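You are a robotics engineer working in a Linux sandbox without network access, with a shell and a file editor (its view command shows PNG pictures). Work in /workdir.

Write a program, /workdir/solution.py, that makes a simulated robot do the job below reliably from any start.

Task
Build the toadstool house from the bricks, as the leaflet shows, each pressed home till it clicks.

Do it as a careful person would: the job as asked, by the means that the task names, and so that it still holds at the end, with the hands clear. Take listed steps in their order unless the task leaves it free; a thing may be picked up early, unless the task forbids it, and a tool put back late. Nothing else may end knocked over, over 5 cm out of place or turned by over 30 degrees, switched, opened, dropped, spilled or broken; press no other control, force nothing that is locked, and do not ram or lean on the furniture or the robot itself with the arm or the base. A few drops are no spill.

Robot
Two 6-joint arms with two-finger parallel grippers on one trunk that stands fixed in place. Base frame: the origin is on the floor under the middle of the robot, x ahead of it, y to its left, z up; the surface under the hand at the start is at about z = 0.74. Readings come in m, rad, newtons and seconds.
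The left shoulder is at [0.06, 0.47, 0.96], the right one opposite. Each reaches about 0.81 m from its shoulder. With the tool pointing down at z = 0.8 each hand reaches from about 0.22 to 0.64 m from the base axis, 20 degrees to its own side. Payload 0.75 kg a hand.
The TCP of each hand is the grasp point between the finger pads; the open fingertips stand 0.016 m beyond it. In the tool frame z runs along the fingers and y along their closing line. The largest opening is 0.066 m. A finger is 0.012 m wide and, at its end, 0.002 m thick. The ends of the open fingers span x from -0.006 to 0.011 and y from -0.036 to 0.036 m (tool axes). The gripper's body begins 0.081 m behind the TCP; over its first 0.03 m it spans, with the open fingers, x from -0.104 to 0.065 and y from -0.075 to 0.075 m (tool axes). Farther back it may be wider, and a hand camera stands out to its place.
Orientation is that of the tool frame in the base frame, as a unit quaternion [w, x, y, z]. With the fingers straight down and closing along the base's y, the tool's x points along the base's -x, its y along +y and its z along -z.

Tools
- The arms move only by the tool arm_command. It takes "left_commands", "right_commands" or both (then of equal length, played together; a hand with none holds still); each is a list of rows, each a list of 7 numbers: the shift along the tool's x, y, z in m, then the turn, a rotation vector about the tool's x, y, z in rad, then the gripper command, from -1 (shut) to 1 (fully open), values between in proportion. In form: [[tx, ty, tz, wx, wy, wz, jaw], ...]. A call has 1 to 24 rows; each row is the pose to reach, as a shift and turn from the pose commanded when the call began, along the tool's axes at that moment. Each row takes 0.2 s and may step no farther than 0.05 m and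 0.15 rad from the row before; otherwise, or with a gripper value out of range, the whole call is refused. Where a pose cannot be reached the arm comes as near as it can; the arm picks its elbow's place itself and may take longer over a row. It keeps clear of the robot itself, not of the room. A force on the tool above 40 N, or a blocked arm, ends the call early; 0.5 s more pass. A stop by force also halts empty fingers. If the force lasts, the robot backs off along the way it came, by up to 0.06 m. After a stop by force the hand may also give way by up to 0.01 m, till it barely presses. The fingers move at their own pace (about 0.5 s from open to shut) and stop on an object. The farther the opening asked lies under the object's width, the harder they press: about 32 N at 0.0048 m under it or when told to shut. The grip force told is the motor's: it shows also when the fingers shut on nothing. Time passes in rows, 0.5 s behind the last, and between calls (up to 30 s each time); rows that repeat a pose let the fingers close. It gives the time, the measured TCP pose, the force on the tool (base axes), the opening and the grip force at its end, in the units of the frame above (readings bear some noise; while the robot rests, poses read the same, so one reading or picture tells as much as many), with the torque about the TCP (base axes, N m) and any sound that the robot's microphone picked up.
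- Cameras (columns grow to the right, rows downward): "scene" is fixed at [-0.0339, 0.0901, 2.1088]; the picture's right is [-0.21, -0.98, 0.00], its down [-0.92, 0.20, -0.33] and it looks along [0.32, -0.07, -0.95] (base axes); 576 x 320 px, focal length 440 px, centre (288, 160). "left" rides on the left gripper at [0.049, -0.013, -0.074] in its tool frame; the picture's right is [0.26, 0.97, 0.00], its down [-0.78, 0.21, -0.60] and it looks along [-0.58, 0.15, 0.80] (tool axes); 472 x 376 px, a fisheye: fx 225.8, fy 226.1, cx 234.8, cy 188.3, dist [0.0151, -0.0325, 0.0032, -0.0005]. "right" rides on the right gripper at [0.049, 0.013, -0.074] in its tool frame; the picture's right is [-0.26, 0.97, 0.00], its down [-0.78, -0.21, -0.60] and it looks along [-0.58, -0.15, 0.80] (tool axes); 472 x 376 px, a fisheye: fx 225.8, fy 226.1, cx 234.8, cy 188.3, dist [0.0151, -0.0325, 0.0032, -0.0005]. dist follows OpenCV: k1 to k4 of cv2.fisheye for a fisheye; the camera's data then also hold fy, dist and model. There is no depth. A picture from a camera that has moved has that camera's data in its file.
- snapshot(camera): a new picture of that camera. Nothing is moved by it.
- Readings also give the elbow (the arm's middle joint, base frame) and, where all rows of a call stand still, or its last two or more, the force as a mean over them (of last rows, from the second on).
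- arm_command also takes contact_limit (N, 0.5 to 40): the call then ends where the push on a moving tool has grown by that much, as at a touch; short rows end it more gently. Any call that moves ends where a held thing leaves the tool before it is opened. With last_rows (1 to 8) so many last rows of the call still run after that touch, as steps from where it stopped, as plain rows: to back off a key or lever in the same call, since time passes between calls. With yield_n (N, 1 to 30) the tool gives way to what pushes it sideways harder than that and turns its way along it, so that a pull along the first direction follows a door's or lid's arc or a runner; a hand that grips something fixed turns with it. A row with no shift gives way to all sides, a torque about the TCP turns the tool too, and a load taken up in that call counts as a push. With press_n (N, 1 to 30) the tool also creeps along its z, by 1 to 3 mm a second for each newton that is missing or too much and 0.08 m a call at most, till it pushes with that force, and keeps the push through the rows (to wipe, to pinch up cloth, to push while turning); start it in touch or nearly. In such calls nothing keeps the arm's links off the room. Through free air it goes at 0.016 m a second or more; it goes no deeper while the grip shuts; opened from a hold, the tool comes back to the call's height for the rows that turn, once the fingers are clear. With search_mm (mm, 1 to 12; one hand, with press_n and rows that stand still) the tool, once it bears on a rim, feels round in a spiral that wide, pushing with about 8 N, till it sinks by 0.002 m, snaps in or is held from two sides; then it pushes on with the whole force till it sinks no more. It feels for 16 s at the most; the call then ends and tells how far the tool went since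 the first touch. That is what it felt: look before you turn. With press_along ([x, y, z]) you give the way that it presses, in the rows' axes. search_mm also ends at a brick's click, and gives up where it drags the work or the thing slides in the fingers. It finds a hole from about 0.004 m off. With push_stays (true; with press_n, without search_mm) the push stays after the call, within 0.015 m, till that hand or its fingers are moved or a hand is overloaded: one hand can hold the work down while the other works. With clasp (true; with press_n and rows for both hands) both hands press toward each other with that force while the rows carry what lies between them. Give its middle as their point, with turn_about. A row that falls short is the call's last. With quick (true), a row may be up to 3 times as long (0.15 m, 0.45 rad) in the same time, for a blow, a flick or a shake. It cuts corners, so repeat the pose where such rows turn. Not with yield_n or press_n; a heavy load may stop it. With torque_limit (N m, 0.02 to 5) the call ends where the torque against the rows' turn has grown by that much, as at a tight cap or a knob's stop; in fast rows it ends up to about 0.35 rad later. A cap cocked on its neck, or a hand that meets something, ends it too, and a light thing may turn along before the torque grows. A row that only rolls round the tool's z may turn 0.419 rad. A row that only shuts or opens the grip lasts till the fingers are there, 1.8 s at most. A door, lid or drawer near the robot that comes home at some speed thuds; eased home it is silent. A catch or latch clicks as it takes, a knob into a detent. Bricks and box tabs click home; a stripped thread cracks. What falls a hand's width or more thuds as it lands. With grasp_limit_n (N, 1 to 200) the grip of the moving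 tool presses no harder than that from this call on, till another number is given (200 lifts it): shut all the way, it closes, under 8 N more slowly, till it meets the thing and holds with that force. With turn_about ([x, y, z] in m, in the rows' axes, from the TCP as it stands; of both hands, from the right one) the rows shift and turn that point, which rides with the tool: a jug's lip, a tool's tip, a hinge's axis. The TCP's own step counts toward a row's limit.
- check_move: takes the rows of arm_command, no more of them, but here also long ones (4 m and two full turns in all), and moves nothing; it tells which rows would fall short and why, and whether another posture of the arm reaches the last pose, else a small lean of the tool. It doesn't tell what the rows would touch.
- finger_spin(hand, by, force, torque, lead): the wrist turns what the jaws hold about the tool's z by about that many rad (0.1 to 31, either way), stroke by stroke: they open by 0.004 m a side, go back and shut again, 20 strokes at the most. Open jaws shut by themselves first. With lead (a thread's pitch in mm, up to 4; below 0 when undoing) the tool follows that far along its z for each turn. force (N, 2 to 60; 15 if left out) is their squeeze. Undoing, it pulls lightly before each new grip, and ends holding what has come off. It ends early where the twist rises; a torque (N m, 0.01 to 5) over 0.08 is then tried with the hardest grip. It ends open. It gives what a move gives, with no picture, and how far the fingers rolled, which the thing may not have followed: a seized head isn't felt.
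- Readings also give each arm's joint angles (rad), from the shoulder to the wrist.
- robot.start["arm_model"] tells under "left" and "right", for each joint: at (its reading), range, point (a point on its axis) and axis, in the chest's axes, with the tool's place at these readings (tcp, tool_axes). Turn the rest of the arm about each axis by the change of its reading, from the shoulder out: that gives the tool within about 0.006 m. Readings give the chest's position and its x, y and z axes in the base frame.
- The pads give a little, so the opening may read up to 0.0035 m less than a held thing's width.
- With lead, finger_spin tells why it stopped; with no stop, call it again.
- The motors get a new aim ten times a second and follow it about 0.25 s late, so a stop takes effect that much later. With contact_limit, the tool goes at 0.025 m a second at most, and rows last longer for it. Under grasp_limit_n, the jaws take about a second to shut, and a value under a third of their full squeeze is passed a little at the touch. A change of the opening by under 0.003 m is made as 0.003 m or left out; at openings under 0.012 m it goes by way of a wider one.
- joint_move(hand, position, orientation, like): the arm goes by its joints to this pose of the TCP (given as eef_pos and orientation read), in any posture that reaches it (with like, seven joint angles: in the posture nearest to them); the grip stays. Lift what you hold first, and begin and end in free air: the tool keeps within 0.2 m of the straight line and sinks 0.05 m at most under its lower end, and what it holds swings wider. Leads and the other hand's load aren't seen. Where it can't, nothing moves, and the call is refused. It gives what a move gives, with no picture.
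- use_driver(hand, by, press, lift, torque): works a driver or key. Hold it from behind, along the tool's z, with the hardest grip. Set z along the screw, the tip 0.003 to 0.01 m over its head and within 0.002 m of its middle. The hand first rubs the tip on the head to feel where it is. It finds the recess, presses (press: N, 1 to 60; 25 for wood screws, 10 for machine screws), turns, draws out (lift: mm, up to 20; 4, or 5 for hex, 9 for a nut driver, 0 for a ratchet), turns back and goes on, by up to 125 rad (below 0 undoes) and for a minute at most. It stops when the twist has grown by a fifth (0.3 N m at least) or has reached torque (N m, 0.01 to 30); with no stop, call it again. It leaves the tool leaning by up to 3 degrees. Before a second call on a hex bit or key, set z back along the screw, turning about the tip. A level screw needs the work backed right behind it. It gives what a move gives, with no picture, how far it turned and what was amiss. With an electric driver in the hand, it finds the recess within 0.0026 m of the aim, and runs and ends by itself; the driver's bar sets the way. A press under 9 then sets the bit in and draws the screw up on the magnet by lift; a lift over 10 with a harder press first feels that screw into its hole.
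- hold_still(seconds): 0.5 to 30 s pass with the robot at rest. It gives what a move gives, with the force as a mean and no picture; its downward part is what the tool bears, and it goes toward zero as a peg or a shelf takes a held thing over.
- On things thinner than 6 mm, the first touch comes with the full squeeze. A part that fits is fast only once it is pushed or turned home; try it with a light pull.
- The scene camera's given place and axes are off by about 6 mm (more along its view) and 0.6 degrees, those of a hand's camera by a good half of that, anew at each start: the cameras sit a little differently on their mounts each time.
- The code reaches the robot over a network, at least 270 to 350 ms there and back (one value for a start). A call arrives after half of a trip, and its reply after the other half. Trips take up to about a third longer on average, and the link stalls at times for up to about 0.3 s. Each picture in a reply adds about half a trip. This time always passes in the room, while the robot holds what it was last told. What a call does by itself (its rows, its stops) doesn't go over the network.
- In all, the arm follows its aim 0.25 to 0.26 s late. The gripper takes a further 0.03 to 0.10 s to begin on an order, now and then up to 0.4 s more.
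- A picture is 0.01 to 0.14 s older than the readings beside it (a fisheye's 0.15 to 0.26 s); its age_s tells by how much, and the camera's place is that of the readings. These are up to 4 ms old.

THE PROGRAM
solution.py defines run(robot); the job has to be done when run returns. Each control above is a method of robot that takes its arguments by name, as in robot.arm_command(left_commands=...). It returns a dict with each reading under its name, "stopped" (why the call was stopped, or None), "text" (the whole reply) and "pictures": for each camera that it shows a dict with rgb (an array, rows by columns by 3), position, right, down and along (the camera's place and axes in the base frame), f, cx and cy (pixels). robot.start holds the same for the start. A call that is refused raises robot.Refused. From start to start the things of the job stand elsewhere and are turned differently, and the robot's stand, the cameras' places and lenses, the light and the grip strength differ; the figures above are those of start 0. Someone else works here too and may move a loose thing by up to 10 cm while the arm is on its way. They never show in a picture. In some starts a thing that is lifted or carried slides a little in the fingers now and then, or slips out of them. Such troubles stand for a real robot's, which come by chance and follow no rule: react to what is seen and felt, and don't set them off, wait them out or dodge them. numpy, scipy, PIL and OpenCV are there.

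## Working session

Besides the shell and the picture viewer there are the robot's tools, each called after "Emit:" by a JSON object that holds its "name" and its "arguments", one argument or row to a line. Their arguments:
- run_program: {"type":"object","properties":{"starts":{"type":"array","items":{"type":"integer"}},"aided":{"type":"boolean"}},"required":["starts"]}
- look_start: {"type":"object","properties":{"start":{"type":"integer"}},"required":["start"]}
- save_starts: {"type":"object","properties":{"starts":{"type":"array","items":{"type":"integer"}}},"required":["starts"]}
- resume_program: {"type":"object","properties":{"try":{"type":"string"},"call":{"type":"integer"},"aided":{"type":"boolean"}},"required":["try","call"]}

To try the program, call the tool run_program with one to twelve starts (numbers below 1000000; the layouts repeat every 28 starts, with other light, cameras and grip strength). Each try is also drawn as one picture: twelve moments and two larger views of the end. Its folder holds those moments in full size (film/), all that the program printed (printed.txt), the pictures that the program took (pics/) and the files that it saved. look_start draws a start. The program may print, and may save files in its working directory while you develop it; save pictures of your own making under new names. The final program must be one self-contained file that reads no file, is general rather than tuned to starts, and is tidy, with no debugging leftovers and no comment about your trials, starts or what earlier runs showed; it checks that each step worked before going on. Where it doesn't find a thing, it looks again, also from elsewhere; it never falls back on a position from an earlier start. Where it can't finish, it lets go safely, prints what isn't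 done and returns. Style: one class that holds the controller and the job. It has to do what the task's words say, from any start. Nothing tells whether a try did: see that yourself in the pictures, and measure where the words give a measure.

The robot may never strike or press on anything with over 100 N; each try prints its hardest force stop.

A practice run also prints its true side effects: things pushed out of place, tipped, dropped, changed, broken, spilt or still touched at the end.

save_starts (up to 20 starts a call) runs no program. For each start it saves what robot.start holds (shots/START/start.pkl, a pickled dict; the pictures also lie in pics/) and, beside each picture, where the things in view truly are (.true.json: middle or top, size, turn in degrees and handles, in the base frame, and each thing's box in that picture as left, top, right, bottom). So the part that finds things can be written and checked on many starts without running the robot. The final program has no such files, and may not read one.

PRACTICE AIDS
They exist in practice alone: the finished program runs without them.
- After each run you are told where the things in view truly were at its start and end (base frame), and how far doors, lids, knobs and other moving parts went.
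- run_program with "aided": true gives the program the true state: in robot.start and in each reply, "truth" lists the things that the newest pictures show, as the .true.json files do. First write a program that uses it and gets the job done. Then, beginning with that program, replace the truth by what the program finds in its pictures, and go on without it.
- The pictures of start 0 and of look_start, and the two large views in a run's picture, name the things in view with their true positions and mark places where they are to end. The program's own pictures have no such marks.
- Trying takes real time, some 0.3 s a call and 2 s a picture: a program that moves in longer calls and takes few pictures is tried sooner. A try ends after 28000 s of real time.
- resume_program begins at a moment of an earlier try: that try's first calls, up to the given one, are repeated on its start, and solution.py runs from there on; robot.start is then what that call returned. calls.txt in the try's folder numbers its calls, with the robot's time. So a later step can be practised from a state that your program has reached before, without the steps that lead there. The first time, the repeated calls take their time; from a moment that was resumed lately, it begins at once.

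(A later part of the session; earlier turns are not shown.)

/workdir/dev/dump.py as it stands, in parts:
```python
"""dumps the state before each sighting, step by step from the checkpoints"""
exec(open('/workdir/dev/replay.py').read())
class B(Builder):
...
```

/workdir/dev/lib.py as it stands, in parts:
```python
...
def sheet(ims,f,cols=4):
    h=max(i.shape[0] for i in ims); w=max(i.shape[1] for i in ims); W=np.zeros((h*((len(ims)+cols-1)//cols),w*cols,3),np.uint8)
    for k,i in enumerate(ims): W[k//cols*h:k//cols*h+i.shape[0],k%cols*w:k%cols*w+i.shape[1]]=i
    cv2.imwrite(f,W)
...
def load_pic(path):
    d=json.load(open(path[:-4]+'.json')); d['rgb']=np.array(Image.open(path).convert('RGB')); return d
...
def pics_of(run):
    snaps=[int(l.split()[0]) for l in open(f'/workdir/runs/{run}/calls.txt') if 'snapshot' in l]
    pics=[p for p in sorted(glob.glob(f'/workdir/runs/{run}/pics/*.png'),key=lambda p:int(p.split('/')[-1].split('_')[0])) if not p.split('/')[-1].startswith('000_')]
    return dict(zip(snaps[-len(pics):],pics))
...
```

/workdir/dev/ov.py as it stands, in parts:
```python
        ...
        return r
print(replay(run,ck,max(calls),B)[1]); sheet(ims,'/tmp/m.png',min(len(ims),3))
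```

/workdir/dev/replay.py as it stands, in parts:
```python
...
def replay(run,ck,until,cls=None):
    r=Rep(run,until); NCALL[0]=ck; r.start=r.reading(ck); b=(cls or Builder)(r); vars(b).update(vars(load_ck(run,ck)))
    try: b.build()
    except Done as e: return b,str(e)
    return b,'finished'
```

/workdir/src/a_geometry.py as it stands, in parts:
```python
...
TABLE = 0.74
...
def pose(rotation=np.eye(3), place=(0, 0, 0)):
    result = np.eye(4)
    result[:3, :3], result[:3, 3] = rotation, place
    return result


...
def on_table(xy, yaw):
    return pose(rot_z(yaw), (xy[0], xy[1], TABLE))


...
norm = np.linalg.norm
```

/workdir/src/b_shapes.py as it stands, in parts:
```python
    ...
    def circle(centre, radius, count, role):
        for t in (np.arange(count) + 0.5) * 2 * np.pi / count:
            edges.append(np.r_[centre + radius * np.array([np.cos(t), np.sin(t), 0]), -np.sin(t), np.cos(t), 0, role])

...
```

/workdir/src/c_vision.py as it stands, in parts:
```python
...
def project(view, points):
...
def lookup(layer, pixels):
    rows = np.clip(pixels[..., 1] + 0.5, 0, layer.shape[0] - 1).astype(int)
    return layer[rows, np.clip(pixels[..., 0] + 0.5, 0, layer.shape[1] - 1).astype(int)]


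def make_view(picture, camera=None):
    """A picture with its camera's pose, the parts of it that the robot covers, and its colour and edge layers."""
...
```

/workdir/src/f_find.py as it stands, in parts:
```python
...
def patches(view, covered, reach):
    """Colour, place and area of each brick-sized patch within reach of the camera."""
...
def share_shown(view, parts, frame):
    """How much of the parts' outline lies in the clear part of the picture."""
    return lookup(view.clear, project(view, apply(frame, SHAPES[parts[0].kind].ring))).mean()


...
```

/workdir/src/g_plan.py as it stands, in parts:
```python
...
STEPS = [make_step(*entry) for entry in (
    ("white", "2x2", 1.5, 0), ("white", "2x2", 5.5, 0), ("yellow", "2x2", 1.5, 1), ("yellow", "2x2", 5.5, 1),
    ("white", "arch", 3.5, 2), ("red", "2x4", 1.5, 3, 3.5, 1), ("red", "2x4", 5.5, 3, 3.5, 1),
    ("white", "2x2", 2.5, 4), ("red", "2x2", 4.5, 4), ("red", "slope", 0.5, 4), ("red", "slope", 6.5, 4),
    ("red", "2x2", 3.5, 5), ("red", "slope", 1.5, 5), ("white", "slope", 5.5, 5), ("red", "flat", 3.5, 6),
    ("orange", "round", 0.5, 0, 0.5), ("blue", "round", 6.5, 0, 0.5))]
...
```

```bash
cd /workdir; sed -n 341,700p src/l_job*; cat dev/variants.py; cat dev/mk.sh dev/main.py dev/dbg.py
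```

```text
    def expect_house(self, seen):
        if not seen:
            self.forget(self.house)
            raise RuntimeError("the house isn't where it was")

    def slot(self, step, height=0.0, aside=0.0):
        return self.where(self.house) @ step.pose @ shift(aside, 0, height)

    def height(self, hand, held, step):
        """How far the frame that rides with the tool is above the step's slot."""
        return (self.tool(hand) @ held)[2, 3] - self.slot(step)[2, 3]

    def clicked(self):
        return self.clicks >= self.clicks_due

    def push_home(self, hand, held, step, hardest, stuck=0.0026):
        """Comes down and presses ever harder till the frame held clicks into the slot; gives up where it stays up or slips."""
        push, before = 7, self.clicks
        if abs(self.height(hand, held, step)) > 0.02:
            raise RuntimeError("the hand isn't just over the studs")
        self.loosen(self.house, 0.003)
        try:
            self.lower(hand, self.height(hand, held, step) - 0.0035, push)
            start, landed = self.joints(hand), self.tool(hand) @ held
            while True:
                dbg('TRY' if push == 7 else 'press', round(push), gap(inverse(self.slot(step)) @ self.tool(hand) @ held, np.eye(4)) * U * 10, self.reading[hand + '_wrist_force'])
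                height, drift = self.height(hand, held, step), norm(gap(self.tool(hand) @ held, landed)[:2])
                if height > 0.0022:
                    self.clicks_due = max(self.clicks_due, self.clicks + 1)
                more = min(6, hardest - push, (FORCE_LIMIT - norm(self.reading[hand + "_wrist_force"])) / 2)
                astray = height < -0.0018 or (height > stuck and push > 18) or (height > 0.002 and drift > 0.0015)
                if (self.clicked() and self.clicks > before) or astray or more < 1.5:
                    break
                push += more
                self.press(hand, start, push)
        except RuntimeError as stop:
            print(f"While pressing: {stop}")
        self.rest(hand)

    def sits(self, hand, brick, step):
        """Whether the brick has taken hold of its studs: it has clicked or sunk onto them, or the house comes up with it."""
        if self.height(hand, brick.held, step) < 0.0022:
            if self.clicked():
                return True
            seen = self.sight(hand, brick)
            error = gap(self.tool(hand) @ brick.held, self.slot(step))
            dbg('sunk', error * U)
            if seen and norm(error[:2]) < 0.0015 and error[2] < 0.003 and norm(error[3:]) < 0.05:
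                return True
        touch, before = self.tool(hand), (self.state.copy(), self.doubt.copy())
        for _ in range(3):
            self.move(hand, shift(z=0.0085 - self.height(hand, brick.held, step)) @ self.tool(hand), pace=0.006)
            if not self.sight(hand, brick):
                break
            dbg('raised', self.height(hand, brick.held, step) * 1e3)
            if self.height(hand, brick.held, step) > 0.006:
                self.clicks_due = self.clicks + 1
                return False
        dbg('LIFTED')
        self.state, self.doubt = before
        self.loosen(self.house, 0.003)
        self.move(hand, touch, pace=0.004, push=4)
        return True

    def count_studs(self, hand, brick, step):
        """Sights the base plate from over its middle, where a short edge shows that tells one stud from the next."""
        tool = self.slot(step, 0.05) @ inverse(brick.held)
        self.travel(hand, tool @ shift((inverse(tool) @ self.where(self.house))[0, 3] + 0.012))
        self.expect_house(self.sight(hand, brick))

    def line_up(self, hand, brick, step, offset):
        """Brings the brick to just above its studs by what the hand's camera shows, down past any brick beside it."""
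        error = gap(self.tool(hand) @ brick.held, self.slot(step))
        if norm(error[:3]) > 0.012 or norm(error[3:5]) > 0.02:
            reach = SHAPES[step.kind].half[0] + 0.001
            aside = 0.0025 * any(abs(apart[2]) < 0.001 and norm(apart[:2]) < reach + SHAPES[p.kind].half[0]
                                 for p in self.house.parts for apart in [gap(p.pose, step.pose)])
            self.check_grip(brick, step)
            if len(self.house.parts) < 3:
                self.count_studs(hand, brick, step)
            self.travel(hand, self.slot(step, 0.032, aside) @ inverse(brick.held))
            self.expect_house(self.sight(hand, brick))
            self.check_grip(brick, step)
            way = [self.slot(step, 0.028, aside), self.slot(step, 0.012, aside), self.slot(step, 0.0075)]
            self.move(hand, *way @ inverse(brick.held), pace=0.01)
            self.expect_house(self.sight(hand, brick))
        self.settle(hand, brick.held, self.slot(step, 0.004) @ pose(place=offset))

    @staticmethod
    def check_grip(brick, step):
        grasp = inverse(brick.held)
        turned = min(norm(gap(grasp, wanted)[3:]) for wanted in step.grasps)
        if turned > 0.16 or apply(grasp, TIP)[2] < finger_height(step.kind) - 0.0045:
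            raise RuntimeError("the brick has shifted in the fingers")

    def fit_on(self, hand, step, lined_up=False):
        """Sets the brick held onto its studs and presses it home; one that doesn't go on is lifted and tried again."""
        brick = self.arms[hand].load
        for attempt, ahead in enumerate((0, 0.002, -0.002, 0, 0.003, -0.003, 0, 0.001, -0.001, 0)):
            if attempt or not lined_up:
                leaning = inverse(brick.held)[:3, 2] * (1, 1, 0)
                self.line_up(hand, brick, step, ahead * leaning + 0.0005 * (attempt > 2) * rot_z(2.4 * attempt)[:, 0])
            self.push_home(hand, brick.held, step, 25 if step.pose[2, 3] < BRICK_H else 35, 0.0026 + 0.0003 * attempt)
            if self.sits(hand, brick, step):
                self.house.parts = self.house.parts + [step]
                return self.let_go(hand)
        raise RuntimeError("the brick doesn't go onto its studs")

    def seen_home(self, hand, step):
        """Whether the hand's camera shows the step's brick down on its seat."""
        above = self.slot(step, 0.012) @ building_grasp(hand, self.where(self.house), step)[0] @ shift(z=-0.03)
        if norm(gap(self.tool(hand), above)[:3]) > 0.05:
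            self.travel(hand, above, WIDE)
        view = self.look(hand)
        self.loosen(self.house, 0.003)
        self.expect_house(self.track(view, self.house))
        others = house_solids(self.where(self.house), [p for p in self.house.parts if p is not step])
        fit = locate(view, [part(step.kind, step.colour)], [self.slot(step, height) for height in (0, 0.002, 0.004)],
                     [5e-5, 5e-5, 0.002, 0.001, 0.001, 0.001], others)
        dbg('seat', gap(fit.pose, self.slot(step)) * U, 'match %.2f col %.2f n %d' % (fit.match, fit.colour, fit.count))
        beside = [self.slot(step) @ shift(*move) for move in PITCH * np.r_[np.eye(2), -np.eye(2)]]
        if len(self.house.parts) < 4 and fit.match < 0.5:
            if locate(view, [part(step.kind, step.colour)], beside, [0.001] * 6, others).match > fit.match + 0.25:
                raise RuntimeError("the brick sits on the wrong studs")
        return bool(fit.match > 0.4 and gap(fit.pose, self.slot(step))[2] < 0.0015)

    def thumb(self, hand, step, along):
        """Presses on the brick's studs with the fingertips; tells whether they found it down on its seat."""
        lower = [p for p in self.house.parts if abs(p.pose[2, 3] - step.pose[2, 3]) > 0.001 and p is not step]
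        heights = height_map(self.ground, self.solids(self.house) + house_solids(self.where(self.house), lower), 0.002)
        point = (step.middle + along * (SHAPES[step.kind].half[0] - PITCH), 0)
        ways = [(pair, touch) for heading, lean in step.ways for pair in stud_pairs(step.kind, heading, point, 240)[:4]
                for touch in [touch_on(hand, self.slot(step), pair, [lean], heights)] if touch is not None]
        if not ways:
            return False
        pair, touch = min(ways, key=lambda way: way[0].cost + 0.3 * norm(
            (joints_for(hand, self.slot(step) @ way[1]) - self.joints(hand))[[3, 5]]))
        held = inverse(touch) @ shift(z=-0.001)
        self.travel(hand, self.slot(step, 0.035) @ touch, WIDE)
        self.expect_house(self.track(self.look(hand), self.house))
        self.move(hand, self.slot(step, 0.02) @ touch, opening=pair.opening)
        self.move(hand, self.slot(step, 0.008) @ touch, pace=0.008)
        self.settle(hand, held, self.slot(step, 0.002), 0.0007)
        dbg('THUMB', step.colour, step.kind, pair.place * 1e3, round(pair.heading, 2), round(pair.opening, 4))
        self.push_home(hand, held, step, 40, 0.003)
        felt = bool(abs(self.height(hand, held, step)) < 0.0015)
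        dbg('thumbed', self.clicked(), self.height(hand, held, step) * 1e3)
        self.move(hand, self.slot(step, 0.015) @ touch, pace=0.012)
        self.move(hand, self.slot(step, 0.035) @ touch, opening=WIDE)
        return felt

    def make_sure(self, hand, step):
        """Thumbs the brick till it has clicked and is seen or felt home; without a click, it must be seen and felt so."""
        seen, felt = self.seen_home(hand, step), False
        for along in (0, 0.6, -0.6):
            if self.clicked() and (seen or felt):
                return True
            felt = self.thumb(hand, step, along)
            seen = self.seen_home(hand, step)
        return self.clicked() + seen + felt >= 2

    def take_back(self, hand, step):
        """Grips the step's brick again where it lies on its studs."""
        grasp = building_grasp(hand, self.where(self.house), step)[0]
        dbg('AGAIN')
        self.travel(hand, self.slot(step, 0.03) @ grasp, 0.042)
        self.move(hand, self.slot(step, 0.0035) @ grasp, pace=0.008)
        self.house.parts = self.house.parts[:-1]
        self.grip(hand, self.new_thing([part(step.kind, step.colour)], self.slot(step)), self.slot(step, 0.0035), grasp)

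    def find(self, wanted):
        """Looks again for all that has got lost, and makes sure of the base plate and the part wanted."""
        def lacking():
            return not self.knows(self.house) or not any(alike(wanted, thing.parts[0]) for thing in self.things)

        if lacking() or len(self.missing()) > self.unfound:
            self.survey()
        if lacking():
            raise RuntimeError(f"the {wanted.colour} {wanted.kind} isn't found" if self.knows(self.house) else "the base plate isn't found")

    def hemmed_in(self, brick):
        """Whether the house, grown up to this brick's turn, would leave the hands no easy grasp of it."""
        kind, frame = brick.parts[0].kind, self.where(brick)
        turns = [index for index, step in enumerate(STEPS) if alike(step, brick.parts[0])]
        if norm(gap(frame, self.site)[:2]) > 0.25 or not turns or turns[-1] < self.done or brick.moves > 2:
            return False
        grown = height_map(self.ground, house_solids(self.site, STEPS[:turns[-1]]), 0.006 if brick.moves else 0.012)
        return not any(brick.moves or (grasp.risk == 0 and grasp.lean < 0.8)
                       for hand in SIDE for grasp in ways_to_take(hand, kind, frame, grown))

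    def fetch(self, step):
        """Gets the step's brick into the building hand, and first the base plate and other bricks to where they serve."""
        for _ in range(20):
            self.find(step)
            if self.hand is None or not can_build(self.hand, self.where(self.house), self.steps_left(), self.ground, 0.02):
                self.scene()
                self.site_house()
                continue
            self.site = self.where(self.house)
            fitting = [brick for brick in self.bricks() if alike(step, brick.parts[0])]
            fitting.sort(key=lambda brick: norm(gap(self.where(brick), self.site)[:2])
                         + reach_to(self.hand, self.where(brick)[:3, 3]).clip(0.57))
            grasps = [self.direct_grasp(step.kind, self.where(brick), step, self.heights(0.004, brick)) for brick in fitting]
            brick, grasp = next(((b, g) for b, g in zip(fitting, grasps) if g is not None), (fitting[0], None))
            if any(self.bring(other, house_solids(self.site, STEPS)) for other in self.bricks()
                   if other is not brick and self.hemmed_in(other)):
                continue
            if grasp is None:
                self.make_room(brick)
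            elif self.pick(self.hand, brick, grasp, grasp):
                wanted = inverse(building_grasp(self.hand, self.site, step)[0])
                brick.held = min(twins(step.kind, brick.held), key=lambda held: norm(gap(held, wanted)))
                return
        raise RuntimeError("the brick can't be fetched")

    def add_brick(self, step):
        """Does one step of the leaflet; a brick that isn't found home is taken hold of and fitted anew."""
        if self.house.parts[-1] is step:
            self.find(BASE)
        else:
            self.fetch(step)
            self.clicks_due = self.clicks + 1
            self.fit_on(self.hand, step)
        for _ in range(2):
            if self.make_sure(self.hand, step):
                return
            self.take_back(self.hand, step)
            self.fit_on(self.hand, step, lined_up=True)
        raise RuntimeError("the brick doesn't stay home")

    def firm_up(self):
        """Presses once more on all that is on top, so that a brick that has popped loose clicks home again."""
        for step, along in ((STEPS[-3], 1), (STEPS[-3], -1), (STEPS[-2], 0), (STEPS[-1], 0)):
            self.find(BASE)
            self.clicks_due = max(self.clicks + 1, len(STEPS))
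            self.thumb(self.hand, step, along)

    def set_house_down(self, hand):
        """Where the house hangs from the brick held, sets it back on the table and lets go."""
        step, view, tool = self.steps_left()[0], self.look(hand), self.tool(hand)
        if alike(step, self.arms[hand].load.parts[0]) and not self.track(view, self.house):
            guesses = [tool @ self.arms[hand].load.held @ shift(z=-up) @ inverse(step.pose) for up in (0, 0.003)]
            fit = locate(view, self.house.parts, guesses, [0.003] * 3 + [0.05] * 3, self.loads())
            dbg('HANGS', fit.match, fit.colour, fit.count)
            if convincing(self.house.parts, fit) and fit.match > 0.45:
                self.move(hand, self.where(self.house) @ inverse(fit.pose) @ tool, pace=0.008, push=3)
                self.loosen(self.house, 0.005)
                self.house.parts, self.things = self.house.parts + [step], [self.house] + self.bricks()
                self.let_go(hand)

    def recover(self):
        """Frees both hands after a mishap and looks at where it was; a brick that is still held is set down."""
        for hand, arm in self.arms.items():
            below, low = on_table(self.tool(hand)[:2, 3], 0), self.tool(hand)[2, 3] < TABLE + 0.2
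            if arm.load and not self.holds(hand):
                arm.load = None
            if low:
                self.rest(hand, None if arm.load else max(arm.opening, 0.042))
                self.move(hand, shift(z=0.035) @ self.tool(hand), pace=0.012)
            if arm.load and self.steps_left() and norm(gap(below, self.where(self.house))[:2]) < 0.08:
                self.set_house_down(hand)
            if arm.load:
                if not self.knows(self.house):
                    self.survey()
                reserved = house_solids(self.where(self.house), STEPS) + [("base", below)]
                spot = self.best_spot(hand, arm.load, inverse(arm.load.held), reserved)[1]
                self.put_down(hand, self.where(arm.load) if spot is None else spot)
            if low and self.leaflet is not None:
                self.scan(self.look_at(below[:3, 3], hand=hand))

    def prepare(self):
        """Finds how each hand's camera sits, by the fingertips against the brightest of three backgrounds."""
        for hand, arm in self.arms.items():
            picture, tool = self.robot.start["pictures"][hand], reading_pose(self.robot.start, hand)
            images = [picture["rgb"]]
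            self.anchor(hand)
            for _ in range(2):
                self.move(hand, shift(-0.03, 0.075 * SIDE[hand]) @ self.tool(hand), opening=WIDE)
                images.append(self.picture(hand)["rgb"])
            arm.mount = camera_mount(dict(picture, rgb=np.max(images, 0)), tool)
            dbg('mount', gap(arm.mount, inverse(tool) @ given_pose(picture)) * U)

    def attempt(self, *actions):
        """Does the actions in turn; tells whether that went without a mishap."""
        try:
            for action in actions:
                action()
        except (RuntimeError, ValueError) as mishap:
            print(f"With {self.done} of {len(STEPS)} bricks built in: {mishap}")
            dbg('MISHAP', mishap, traceback.format_exc() if isinstance(mishap, ValueError) else '')
            return False
        return True

    def persist(self, action):
        """Does the action, anew after each mishap, a few times at most; tells whether it got through."""
        return self.attempt(action) or any(self.attempt(self.recover, action) for _ in range(5))

    def build(self):
        for step in STEPS[self.done:]:
            dbg('STEP', self.done + 1, step.colour, step.kind, self.reading['time_s'], 'clicks', self.clicks, ckpt(self))
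            if not self.persist(lambda: self.add_brick(step)):
                break
            self.done += 1
        dbg('FINAL', self.clicks, ckpt(self))
        for _ in range(2):
            if self.clicks < self.done == len(STEPS):
                self.persist(self.firm_up)
        self.attempt(self.recover)
        for hand in SIDE:
            self.attempt(lambda: self.park(hand))
        if self.done < len(STEPS):
            print("Not built in: " + ", ".join(f"{step.colour} {step.kind}" for step in STEPS[self.done:]))
        elif self.clicks < len(STEPS):
            print("The house stands, but not every brick was heard to click home.")
        else:
            print("The house is built.")
OPT=set()
def use(name): OPT.clear(); OPT.update(name.split('+'))
def search(*a,**k): return []
def stud_off(*a): return False
def edge_on(shape, frame, eye):
    eye=apply(inverse(frame),eye); flat=shape.edges[:,:2]
    out=np.sign(flat)*eye[:2]-shape.half
    return ((np.abs(flat)>shape.half-1e-4)&(out>-0.002)&(out<0.07*norm(eye))).any(1)
def visible_edges(view, parts, frame, others, masked=True):
    def sel(p):
        sh=SHAPES[p.kind]
        return sh.edges[~edge_on(sh,frame@p.pose,view.pose[:3,3])] if 'drop' in OPT and len(parts)>1 else sh.edges
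    edges = np.vstack([np.c_[apply(p.pose, e[:, :3]), e[:, 3:6] @ p.pose[:3, :3].T, e[:, 6], np.full(len(e),COLOURS.index(p.colour))] for p in parts for e in [sel(p)]])
    if masked:
        edges = edges[lookup(view.clear, project(view, apply(frame, edges[:, :3])))]
    return edges[unhidden(view, apply(frame, edges[:, :3]), [(p.kind, frame @ p.pose) for p in parts] + list(others))]
HUEDIR=np.array([[np.cos(np.radians(h)),np.sin(np.radians(h))] for h,_ in HUES.values()]+[[0,0]])
def edge_offsets(view, pixels, normals, roles, reach, colours=None):
    steps = span(reach + 0.5, 0.5)
    at = (pixels[:, None] + steps[:, None] * normals[:, None]).astype(np.float32)
    profile = cv2.remap(view.image, at[..., 0], at[..., 1], cv2.INTER_LINEAR, borderMode=cv2.BORDER_REPLICATE)
    slope, steps = profile[:, 2:] - profile[:, :-2], steps[1:-1]
    signed = slope.sum(2) / np.sqrt(3) * np.where(roles == HOLE, -1, 1)[:, None]
    power = np.where(roles[:, None] == EDGE, norm(slope, axis=2), signed.clip(0))
    left, middle, right = power[:, :-2], power[:, 1:-1], power[:, 2:]
    merit = ((middle >= left) & (middle > right)) * np.sqrt(middle) * np.exp(-0.72 * (steps[1:-1] / reach) ** 2)
    if 'gate' in OPT and colours is not None:
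        logs=np.log(profile[:,2:-2]/view.table+0.06); ch=logs[...,[0,2]]-logs[...,1:2]
        own=(ch*HUEDIR[colours][:,None]).sum(2)
        merit*=np.where(((colours==5)|(roles!=EDGE))[:,None],1,own>0.12)
    best = (np.arange(len(pixels)), merit.argmax(1))
    left, middle, right = left[best], middle[best], right[best]
    offsets = steps[1:-1][best[1]] + 0.25 * (left - right) / np.minimum(left - 2 * middle + right, -1e-6)
    return offsets.clip(-reach, reach), (merit[best] > 0) * middle ** 2 / (middle ** 2 + 8.0 ** 2)
from scipy.spatial import cKDTree
def fit_edges(view, edges_at, frame, spread, reaches=(4, 3, 2, 2, 1.5)):
    start, edges = frame, None
    axes = np.kron(np.eye(2), start[:3, :3])
    prior = axes @ np.diag(np.asarray(spread, float) ** -2) @ axes.T
    for index, reach in enumerate(reaches):
        edges = edges_at(frame) if index % 2 == 0 else edges
        if len(edges) < 12:
            return Record(pose=start, match=0.0, count=0, information=np.zeros((6, 6)))
        points, pixels, normals = across(view, frame, edges)
        offsets, trust = edge_offsets(view, pixels, normals, edges[:, 6], reach, edges[:,7].astype(int))
        rates = np.stack([((project(view, points + 1e-5 * d) - pixels) * normals).sum(1) * 1e5 for d in np.eye(3)], 1)
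        rates = np.c_[rates, np.cross(points - frame[:3, 3], rates)]
        share=1
        if 'dens' in OPT: share=np.minimum(1,3/cKDTree(pixels).query_ball_point(pixels,4,return_length=True))
        if 'swell' in OPT:
            cols=[(edges[:,6]==STUD)*1.0,(edges[:,6]==HOLE)*1.0]
            rates=np.c_[rates,np.transpose(cols)]
        pr=np.eye(rates.shape[1])*4; pr[:6,:6]=prior; pull=np.zeros(rates.shape[1]); pull[:6]=prior @ gap(frame, start)
        step = np.zeros(rates.shape[1]); scale=max(0.25*reach,0.7) if 'soft' in OPT else 0.25*reach
        for power in (1, 1, 2, 2):
            weights = share*trust / (1 + ((offsets - rates @ step) / scale) ** 2) ** power
            information = rates.T @ (rates * weights[:, None])
            step = np.linalg.solve(information + pr, rates.T @ (weights * offsets) - pull)
        frame = nudged(frame, step[:6])
    if len(step)>6: information=information[:6,:6]-information[:6,6:]@np.linalg.solve(information[6:,6:]+pr[6:,6:],information[6:,:6])
    match = float(np.mean(trust * (np.abs(offsets - rates @ step) < 0.8)))
    return Record(pose=frame, match=match, count=len(edges), information=information)
#!/bin/sh
# mk.sh [run_dir call]
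cd /workdir && cat src/[a-z]_*.py dev/dbg.py dev/main.py > solution.py
if [ -n "$2" ]; then echo "RESUME=($2,'$(base64 -w0 runs/$1/ck_$2.bin)')" >> solution.py; fi
if [ -n "$3" ]; then cat $3 >> solution.py; fi
python -m py_compile solution.py && wc solution.py


def run(robot):
    b=Builder(Spy(robot)); b.robot.b=b
    try:
        if RESUME:
            NCALL[0]=RESUME[0]; vars(b).update(pickle.loads(zlib.decompress(base64.b64decode(RESUME[1]))))
        else:
            b.prepare()
        b.build()
    finally:
        pickle.dump(LOG,open('log.pkl','wb'))


import pickle,time,base64,zlib,traceback
np.set_printoptions(precision=1,suppress=True,linewidth=220)
U=np.array([1e3]*3+[57.3]*3); LOG=[]; TXT=open('trace.txt','w'); NCALL=[0]; RESUME=None
def dbg(*a): print('%d|'%NCALL[0],*a,file=TXT,flush=True)
def show(M): return str(M[:3,3]*1e3)+' '+str(np.degrees(turn_of(M)))
def ckpt(b):
    open('ck_%d.bin'%NCALL[0],'wb').write(zlib.compress(pickle.dumps({k:v for k,v in vars(b).items() if k not in('robot','reading')}))); return ''
class Spy:
    def __init__(s,r): s.r=r; s.b=None; s.start=r.start; s.Refused=r.Refused; s.truth=r.start.get('truth')
    def __getattr__(s,name):
        def f(**k):
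            r=getattr(s.r,name)(**k); NCALL[0]+=1
            if name!='snapshot' and s.b: LOG.append((NCALL[0],{h:(r[h+'_joint angles'],r[h+'_eef_pos'],r[h+'_orientation'],r[h+'_wrist_force'],r[h+'_gripper_width'],None if s.b.arms[h].aim is None else list(s.b.arms[h].aim)) for h in SIDE}))
            if r.get('truth'): s.truth=r['truth']
            if r['stopped'] or r.get('heard'): dbg('**',name,r['stopped'],r.get('heard'))
            return r
        return f
```

```bash
cd /workdir; cat dev/ed.py dev/lib.py dev/replay.py dev/p1.py dev/tr.sh; ls runs | tail -20; grep -n "MAP\|STEP 1 " runs/033_start48/trace.txt | cut -c1-600
```

```text
def sub(f,a,b,n=1):
    f='/workdir/src/'+{'a':'a_geometry','b':'b_shapes','c':'c_vision','d':'d_arm','e':'e_room','f':'f_find','g':'g_plan','k':'k_control','l':'l_job'}[f]+'.py'
    s=open(f).read(); assert s.count(a)>=1,(f,a); assert n==0 or s.count(a)==n,(f,a,s.count(a)); open(f,'w').write(s.replace(a,b))
def cut(f,a,b,new):
    f='/workdir/src/'+{'a':'a_geometry','b':'b_shapes','c':'c_vision','d':'d_arm','e':'e_room','f':'f_find','g':'g_plan','k':'k_control','l':'l_job'}[f]+'.py'
    s=open(f).read(); assert s.count(a)==1,(f,a,s.count(a)); i=s.index(a); j=s.index(b,i+1) if b else len(s); open(f,'w').write(s[:i]+new+s[j:])
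import os,glob,pickle,json,time,sys
open('/tmp/all_%d.py'%os.getpid(),'w').write(_s:=''.join(open(_f).read() for _f in sorted(glob.glob(os.environ.get('SRC','/workdir/src')+'/[a-z]_*.py')))); exec(compile(_s,'/tmp/all_%d.py'%os.getpid(),'exec'))
np.set_printoptions(precision=1,suppress=True,linewidth=200)
def overlay(view,items,z=2,box=None,text=''):
    im=cv2.resize(view.lens['rgb'][:,:,::-1],None,fx=z,fy=z,interpolation=cv2.INTER_CUBIC).copy()
    for it in items:
        parts,frame=it[:2]; others=it[2] if len(it)>2 else (); masked=it[3] if len(it)>3 else True
        e=visible_edges(view,parts,frame,others,masked)
        if len(e)==0: continue
        P,uv,n=across(view,frame,e); off,tr=edge_offsets(view,uv,n,e[:,6],1.5)
        for q,o,t in zip(uv,off,tr):
            q=((q+0.5)*z-0.5).round().astype(int); cv2.circle(im,tuple(map(int,q)),1 if z>2 else 0,(255,255,0) if abs(o)<0.8 and t>0.3 else (255,0,255),-1)
    if box is not None: im=im[max(0,int(box[1]))*z:int(box[3])*z,max(0,int(box[0]))*z:int(box[2])*z].copy()
    if text: cv2.putText(im,text,(2,12),0,0.42,(0,0,0),3); cv2.putText(im,text,(2,12),0,0.42,(0,255,255),1)
    return im
def sheet(ims,f,cols=4):
    h=max(i.shape[0] for i in ims); w=max(i.shape[1] for i in ims); W=np.zeros((h*((len(ims)+cols-1)//cols),w*cols,3),np.uint8)
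    for k,i in enumerate(ims): W[k//cols*h:k//cols*h+i.shape[0],k%cols*w:k%cols*w+i.shape[1]]=i
    cv2.imwrite(f,W)
def show(M): return str(M[:3,3]*1e3)+' '+str(np.degrees(turn_of(M)))
KIND={'base plate':'base','two-by-two brick':'2x2','two-by-four brick':'2x4','building plate':'flat','sloped':'slope','arch':'arch','round':'round','leaflet':'leaflet'}
def kind_of(t): return t['name'].split()[0],[v for k,v in KIND.items() if k in t['name']][0]
import zlib
from PIL import Image
def load_pic(path):
    d=json.load(open(path[:-4]+'.json')); d['rgb']=np.array(Image.open(path).convert('RGB')); return d
def load_ck(run,call): return Record(**pickle.loads(zlib.decompress(open(f'/workdir/runs/{run}/ck_{call}.bin','rb').read())))
def pics_of(run):
    snaps=[int(l.split()[0]) for l in open(f'/workdir/runs/{run}/calls.txt') if 'snapshot' in l]
    pics=[p for p in sorted(glob.glob(f'/workdir/runs/{run}/pics/*.png'),key=lambda p:int(p.split('/')[-1].split('_')[0])) if not p.split('/')[-1].startswith('000_')]
    return dict(zip(snaps[-len(pics):],pics))
def cks(run): return sorted(int(f.split('_')[-1][:-4]) for f in glob.glob(f'/workdir/runs/{run}/ck_*'))
"""Replays a recorded try (open loop) with the current source. replay(run, ck, until, patch)"""
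exec(open('/workdir/dev/lib.py').read())
import traceback,re
U=np.array([1e3]*3+[57.3]*3); NCALL=[0]; VERB=[False]
def dbg(*a):
    if VERB[0]: print('%d|'%NCALL[0],*a)
def ckpt(b): return ''
class Done(BaseException): pass
class Rep:
    class Refused(Exception): pass
    def __init__(s,run,until):
        s.log=dict(pickle.load(open(f'/workdir/runs/{run}/log.pkl','rb'))); s.pics=pics_of(run); s.until=until; s.ev={}
        for l in open(f'/workdir/runs/{run}/trace.txt'):
            if '| ** ' in l:
                n=int(l.split('|')[0]); r=l.split('| ** ')[1].strip().split(' ',1)[1]
                s.ev[n]=(None if r.startswith('None') else r, r if ('click' in r or 'pop' in r) else None)
            if '| CLIPPED' in l: s.ev.setdefault(-int(l.split('|')[0]),1)
    def reading(s,n):
        k=max(i for i in s.log if i<=n); r={'time_s':0,'text':'out of reach' if -n in s.ev else ''}
        r['stopped'],r['heard']=s.ev.get(n,(None,None))
        for h,v in s.log[k].items():
            for key,x in zip(('_joint angles','_eef_pos','_orientation','_wrist_force','_gripper_width'),v): r[h+key]=x
        return r
    def __getattr__(s,name):
        def f(**k):
            NCALL[0]+=1; n=NCALL[0]
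            if n>s.until: raise Done('end')
            if (name=='snapshot')!=(n in s.pics): raise Done('diverged at %d'%n)
            r=s.reading(n)
            if name=='snapshot':
                if k['camera'] not in s.pics[n]: raise Done('diverged cam at %d'%n)
                r['pictures']={k['camera']:load_pic(s.pics[n])}
            return r
        return f
def replay(run,ck,until,cls=None):
    r=Rep(run,until); NCALL[0]=ck; r.start=r.reading(ck); b=(cls or Builder)(r); vars(b).update(vars(load_ck(run,ck)))
    try: b.build()
    except Done as e: return b,str(e)
    return b,'finished'
exec(open('dev/lib.py').read())
U=np.array([1e3]*3+[57.3]*3); ALL=pickle.load(open('dev/layouts.pkl','rb'))
def dbg(*a):
    if VERB: print(*a)
VERB=len(sys.argv)==2
class Dry(Builder):
    """Planner only: motions are teleports."""
    def survey(s,near=None): pass
    def missing(s): return []
    def scene(s): pass
    def pick(s,hand,brick,before,grasp): s.forget(brick); s.sk+=not np.allclose(before,grasp); brick.held=inverse(grasp); s.arms[hand].load=brick; return True
    def put_down(s,hand,spot): b=s.arms[hand].load; s.put(b,spot); b.moves+=1; s.things.append(b); s.arms[hand].load=None; s.n[0]+=1
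    def slide(s,hand,thing,goal,way): s.n[1+(thing is s.house)]+=1; s.d+=(thing is s.house)*norm(gap(goal,s.where(thing))[:2]); s.put(thing,goal)
    def fit_on(s,hand,step): s.house.parts=s.house.parts+[step]; s.arms[hand].load=None
    def make_sure(s,hand,step): return True
    def let_go(s,hand): s.arms[hand].load=None
for st in map(int,sys.argv[1:]):
    start=pickle.load(open(f'shots/{st}/start.pkl','rb')); b=Dry(Record(start=start)); b.n=[0,0,0]; b.d=0; b.sk=0; t0=time.time()
    b.leaflet=find_leaflet(make_view(start['pictures']['scene'])); b.ground=ground_with(b.leaflet); T=list(ALL[st]); rng=np.random.default_rng(st)
    for s_ in STEPS:
        if sum(t[:2]==(s_.colour,s_.kind) for t in T)<sum(alike(s_,x) for x in STEPS):
            while True:
                xy=np.array([t[2] for t in T]); p=xy[rng.integers(len(xy))]*0.5+xy[rng.integers(len(xy))]*0.5+rng.normal(0,0.02,2)
                if all(norm(p-t[2])>0.035+norm(SHAPES[t[1]].half) for t in T): break
            T.append((s_.colour,s_.kind,p,rng.uniform(0,6)))
    for c,k,xy,yaw in T:
        t=b.house if k=='base' else b.new_thing([part(k,c)],np.eye(4)); b.put(t,on_table(xy,yaw)); t.sure=True; b.things.append(t)
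    b.spread+=[p for k,f in b.solids() for p in apply(f,SHAPES[k].corners)[:,:2]]
    try:
        for step in STEPS:
            dbg('STEP',step.colour,step.kind); b.add_brick(step); b.done+=1
        res='ok'
    except RuntimeError as e: res=str(e)
    print(st,res,b.hand,b.where(b.house)[:2,3]*1e3,'r %.2f'%reach_to(b.hand or 'left',b.where(b.house)[:3,3]),'relay/drag/slide',b.n,'skew',b.sk,'%.2f'%b.d,'t %.0f'%(time.time()-t0),flush=True)
#!/bin/sh
# tr.sh run from to [exclude]
awk -F'|' -v a=$2 -v b=$3 '$1>=a && $1<=b' /workdir/runs/$1/trace.txt | grep -v "${4:-fuse\|settle\|examine\| pick }" | sed 's/stopped in row.*measured one/STOP/; s/arm_command //; s/  */ /g; s/\[ /[/g; s/\. / /g; s/\.\]/]/g' | cut -c1-${W:-150}
032_start39
032_start41
032_start45
032_start47
032_start48
032_start52
032_start54
033_start33
033_start38
033_start41
033_start43
033_start44
033_start48
033_start50
033_start51
033_start52
033_start53
033_start55
033_start56
034_start51
3:10| STEP 1 white 2x2 10.7 clicks 0 
104:112| MAP [('w2x2', [436, -321]), ('rslope', [351, -285]), ('r2x4', [647, -315]), ('warch', [597, -211]), ('rslope', [539, -111]), ('y2x2', [484, -187]), ('w2x2', [390, -71]), ('r2x4', [564, 73]), ('w2x2', [471, 31]), ('rslope', [384, -2]), ('oround', [513, 166]), ('r2x2', [542, 330]), ('rflat', [449, 433]), ('y2x2', [350, 123]), ('bround', [288, 134]), ('r2x2', [365, 450]), ('gbase', [399, 283])] missing [('white', 'slope')]
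497:675| MAP [('oround', [513, 166]), ('rflat', [449, 432]), ('bround', [288, 134]), ('gbase', [389, 293])] missing [('white', 'slope')]
502:685| MAP [('wslope', [270, 419]), ('oround', [513, 166]), ('rflat', [449, 432]), ('bround', [288, 134]), ('gbase', [389, 293])] missing []
```

```bash
cd /workdir; export OMP_NUM_THREADS=1 OPENBLAS_NUM_THREADS=1; cat > /tmp/w48.py <<'E'
exec(open('/workdir/dev/replay.py').read())
run='033_start48'; P=pics_of(run); X=np.array([0.271,0.418,TABLE+0.01]); ims=[]
for n,p in P.items():
    if not (n<=112 or 560<n<=685): continue
    pic=load_pic(p)
    if 'scene' in p:
        v=make_view(pic); print(n,'scene',project(v,X)); continue
    v=make_view(pic); px=project(v,X); d=norm(X-v.pose[:3,3])
    if d<0.36 and 0<px[0]<472 and 0<px[1]<376:
        ps=[(q.colour,(q.place[:2]*1e3).round(),round(q.area*1e4,1)) for q in patches(v,np.zeros(v.clear.shape,bool),0.36) if norm(q.place-X)<0.05]
        print(n,round(d,3),px,lookup(v.clear,px),round(share_shown(v,[STEPS[5]],on_table(X,0)),2),ps)
        im=pic['rgb'][:,:,::-1].copy(); cv2.circle(im,tuple(map(int,px)),25,(0,0,255),1); cv2.putText(im,str(n),(5,20),0,0.7,(0,255,255),2); ims.append(im)
sheet(ims[:12],'/tmp/m.png',4)
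E
python /tmp/w48.py; grep -n "examine white" runs/033_start48/trace.txt | cut -c1-200 | head -40
```

```text
3 0.345 [224.7  15.2] True 0.73 []
5 0.356 [169.4  25.6] True 0.97 []
13 scene [172.3 125.9]
21 0.226 [209.3   5.7] True 0.55 []
83 0.278 [381.1  21.3] True 0.76 []
85 0.233 [288.5  90. ] True 1.0 []
87 0.238 [155.6  82.2] True 0.99 []
566 0.31 [349.6 163.7] True 0.9 [('white', array([267., 422.]), np.float64(5.4))]
568 scene [172.3 125.9]
570 0.228 [229.3  86.7] True 1.0 []
572 0.242 [273.6 122. ] True 1.0 []
574 0.261 [351.9  96.7] True 0.92 []
576 0.267 [431.5  88.2] True 0.84 []
596 0.197 [413.2  35.9] True 0.57 []
681 scene [172.3 125.9]
683 0.228 [227.2  87.5] True 1.0 []
685 0.228 [270.8  57.5] True 1.0 [('white', array([277., 418.]), np.float64(6.6))]
30:25| examine white [465.3  24.3] [('2x2', 168, 0.65, 0.84), ('slope', 124, 0.56, 0.82)]
34:25| examine white [381.3 -76.6] [('2x2', 172, 0.65, 0.89), ('slope', 145, 0.66, 0.89)]
46:30| examine white [ 598.5 -217.5] [('arch', 245, 0.5, 0.92), ('2x2', 19, 0.26, 0.44), ('slope', 10, 0.35, 0.37)]
56:36| examine white [ 436. -322.] [('2x2', 164, 0.63, 0.87), ('slope', 143, 0.66, 0.86)]
67:52| examine white [ 374.8 -606.4] [('slope', 3, 0.22, 0.44), ('2x2', -26, 0.18, 0.46), ('arch', -146, 0.17, 0.49)]
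91:87| examine white [248.2 591.9] [('slope', -44, 0.15, 0.07), ('2x2', -50, 0.15, 0.09)]
95:97| examine white [765.  357.1] [('slope', -7, 0.22, 0.36), ('2x2', -36, 0.18, 0.37), ('arch', -173, 0.14, 0.42)]
101:107| examine white [715.6 344.3] [('slope', -37, 0.14, 0.17), ('2x2', -74, 0.08, 0.16)]
102:107| examine white [776.7 365.4] [('slope', 31, 0.27, 0.52), ('2x2', -36, 0.09, 0.49)]
103:112| examine white [ 443.3 -598.5] [('slope', 7, 0.19, 0.57), ('2x2', -29, 0.16, 0.46)]
107:116| examine white [470.9  31.5] [('2x2', 186, 0.76, 0.91), ('slope', 140, 0.66, 0.89), ('arch', -56, 0.24, 0.36)]
136:151| examine white [389.9 -70.8] [('2x2', 165, 0.69, 0.8), ('slope', 129, 0.62, 0.8), ('arch', -62, 0.15, 0.47)]
272:296| examine white [ 597.7 -211. ] [('arch', 349, 0.78, 0.92), ('2x2', 149, 0.68, 0.64), ('slope', 107, 0.59, 0.64)]
280:309| examine white [ 204.9 -158.6] [('slope', 46, 0.37, 0.67), ('2x2', 8, 0.34, 0.5)]
351:403| examine white [ 436.3 -320.6] [('2x2', 190, 0.77, 0.87), ('slope', 144, 0.68, 0.86), ('arch', -33, 0.25, 0.24)]
477:570| examine white [252.  583.3] [('2x2', 0, 0.01, 0.13), ('slope', -16, 0.01, 0.15)]
491:608| examine white [785.4 368.7] [('slope', 0, 0.18, 0.51), ('2x2', -34, 0.17, 0.44)]
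492:651| examine white [ 331.9 -607. ] [('slope', 42, 0.15, 0.78), ('2x2', 5, 0.23, 0.6)]
493:653| examine white [ 251.1 -607.6] [('slope', 17, 0.33, 0.48), ('2x2', -5, 0.28, 0.51), ('arch', -120, 0.2, 0.52)]
496:672| examine white [252.6 593.7] []
499:683| examine white [251.2 583.9] [('2x2', -20, 0.01, 0.11), ('slope', -53, 0.02, 0.01)]
500:685| examine white [271.5 414.5] [('slope', 111, 0.63, 0.62), ('2x2', 70, 0.45, 0.62)]
503:688| examine white [270.4 419.2] [('slope', 105, 0.7, 0.45), ('2x2', 54, 0.48, 0.42), ('arch', -87, 0.11, 0.22)]
505:688| examine white [254.7 577.8] [('slope', -27, 0.15, 0.12), ('2x2', -58, 0.1, 0.09)]
```

View /tmp/m.png

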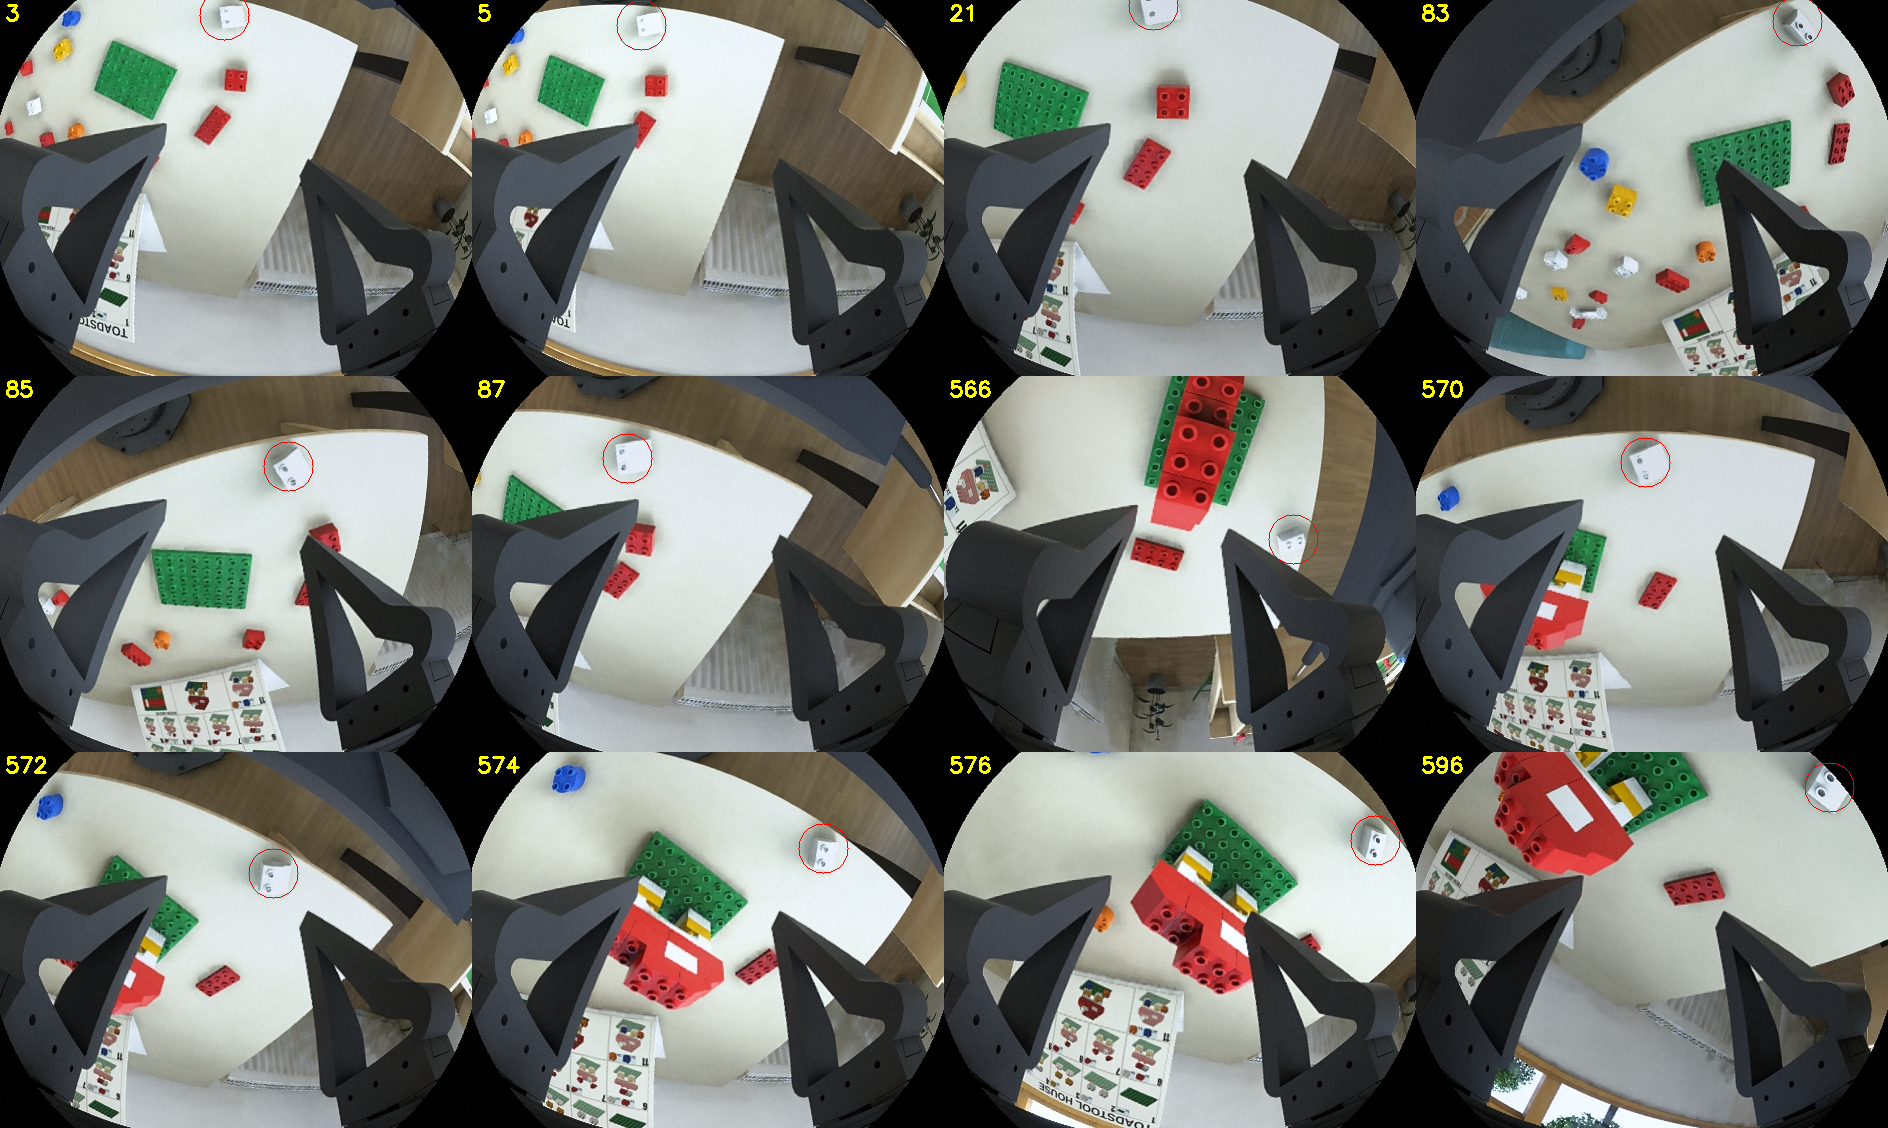

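```bash
cd /workdir; export OMP_NUM_THREADS=1 OPENBLAS_NUM_THREADS=1; cat > /tmp/w48.py <<'E'
exec(open('/workdir/dev/replay.py').read())
run='033_start48'; P=pics_of(run); X=np.array([0.271,0.418,TABLE+0.01]); ims=[]
for n in (85,87,570,572,574,685):
    pic=load_pic(P[n]); v=make_view(pic); px=project(v,X).astype(int)
    usual = cv2.medianBlur((128 + 300 * v.pale).clip(0, 255).astype(np.uint8), 91) / 300 - 128 / 300
    sl=np.s_[max(px[1]-45,0):px[1]+45,px[0]-45:px[0]+45]
    g=cv2.GaussianBlur(v.pale,(0,0),1)
    print(n,v.table,'usual',usual[px[1],px[0]].round(3),'pale pct',np.percentile(g[px[1]-10:px[1]+10,px[0]-10:px[0]+10],[10,50,90]).round(3).tolist(),v.image[px[1],px[0]+5],v.image[px[1]+35,px[0]])
    a=pic['rgb'][sl][:,:,::-1]; b=np.repeat(((g-usual.clip(-0.08,0.04))[sl]*1500+60).clip(0,255).astype(np.uint8)[...,None],3,2)
    ims+=[cv2.resize(x,None,fx=3,fy=3,interpolation=0) for x in (a,b)]
sheet(ims,'/tmp/m.png',6)
E
python /tmp/w48.py
```

```text
85 [212.1 221.8 215.4] usual 0.01 pale pct [0.036, 0.059, 0.075] [227.  233.4 243.8] [221.1 230.4 228.6]
87 [219.5 228.6 223.4] usual 0.013 pale pct [0.052, 0.055, 0.073] [228.1 235.5 246.5] [222.8 232.  231.9]
570 [206.5 214.5 209. ] usual 0.013 pale pct [0.057, 0.059, 0.071] [215.7 223.  233. ] [210.  220.1 220.2]
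572 [211.  219.1 211.7] usual 0.02 pale pct [0.015, 0.065, 0.079] [226.4 234.1 244.3] [224.7 233.6 235.3]
574 [210.5 217.5 206.7] usual 0.033 pale pct [0.025, 0.081, 0.093] [212.  222.7 234.9] [231.6 241.  242.3]
685 [181.7 189.5 180.3] usual 0.017 pale pct [0.072, 0.08, 0.11] [225.1 233.3 244.2] [165.6 175.4 169.5]
```

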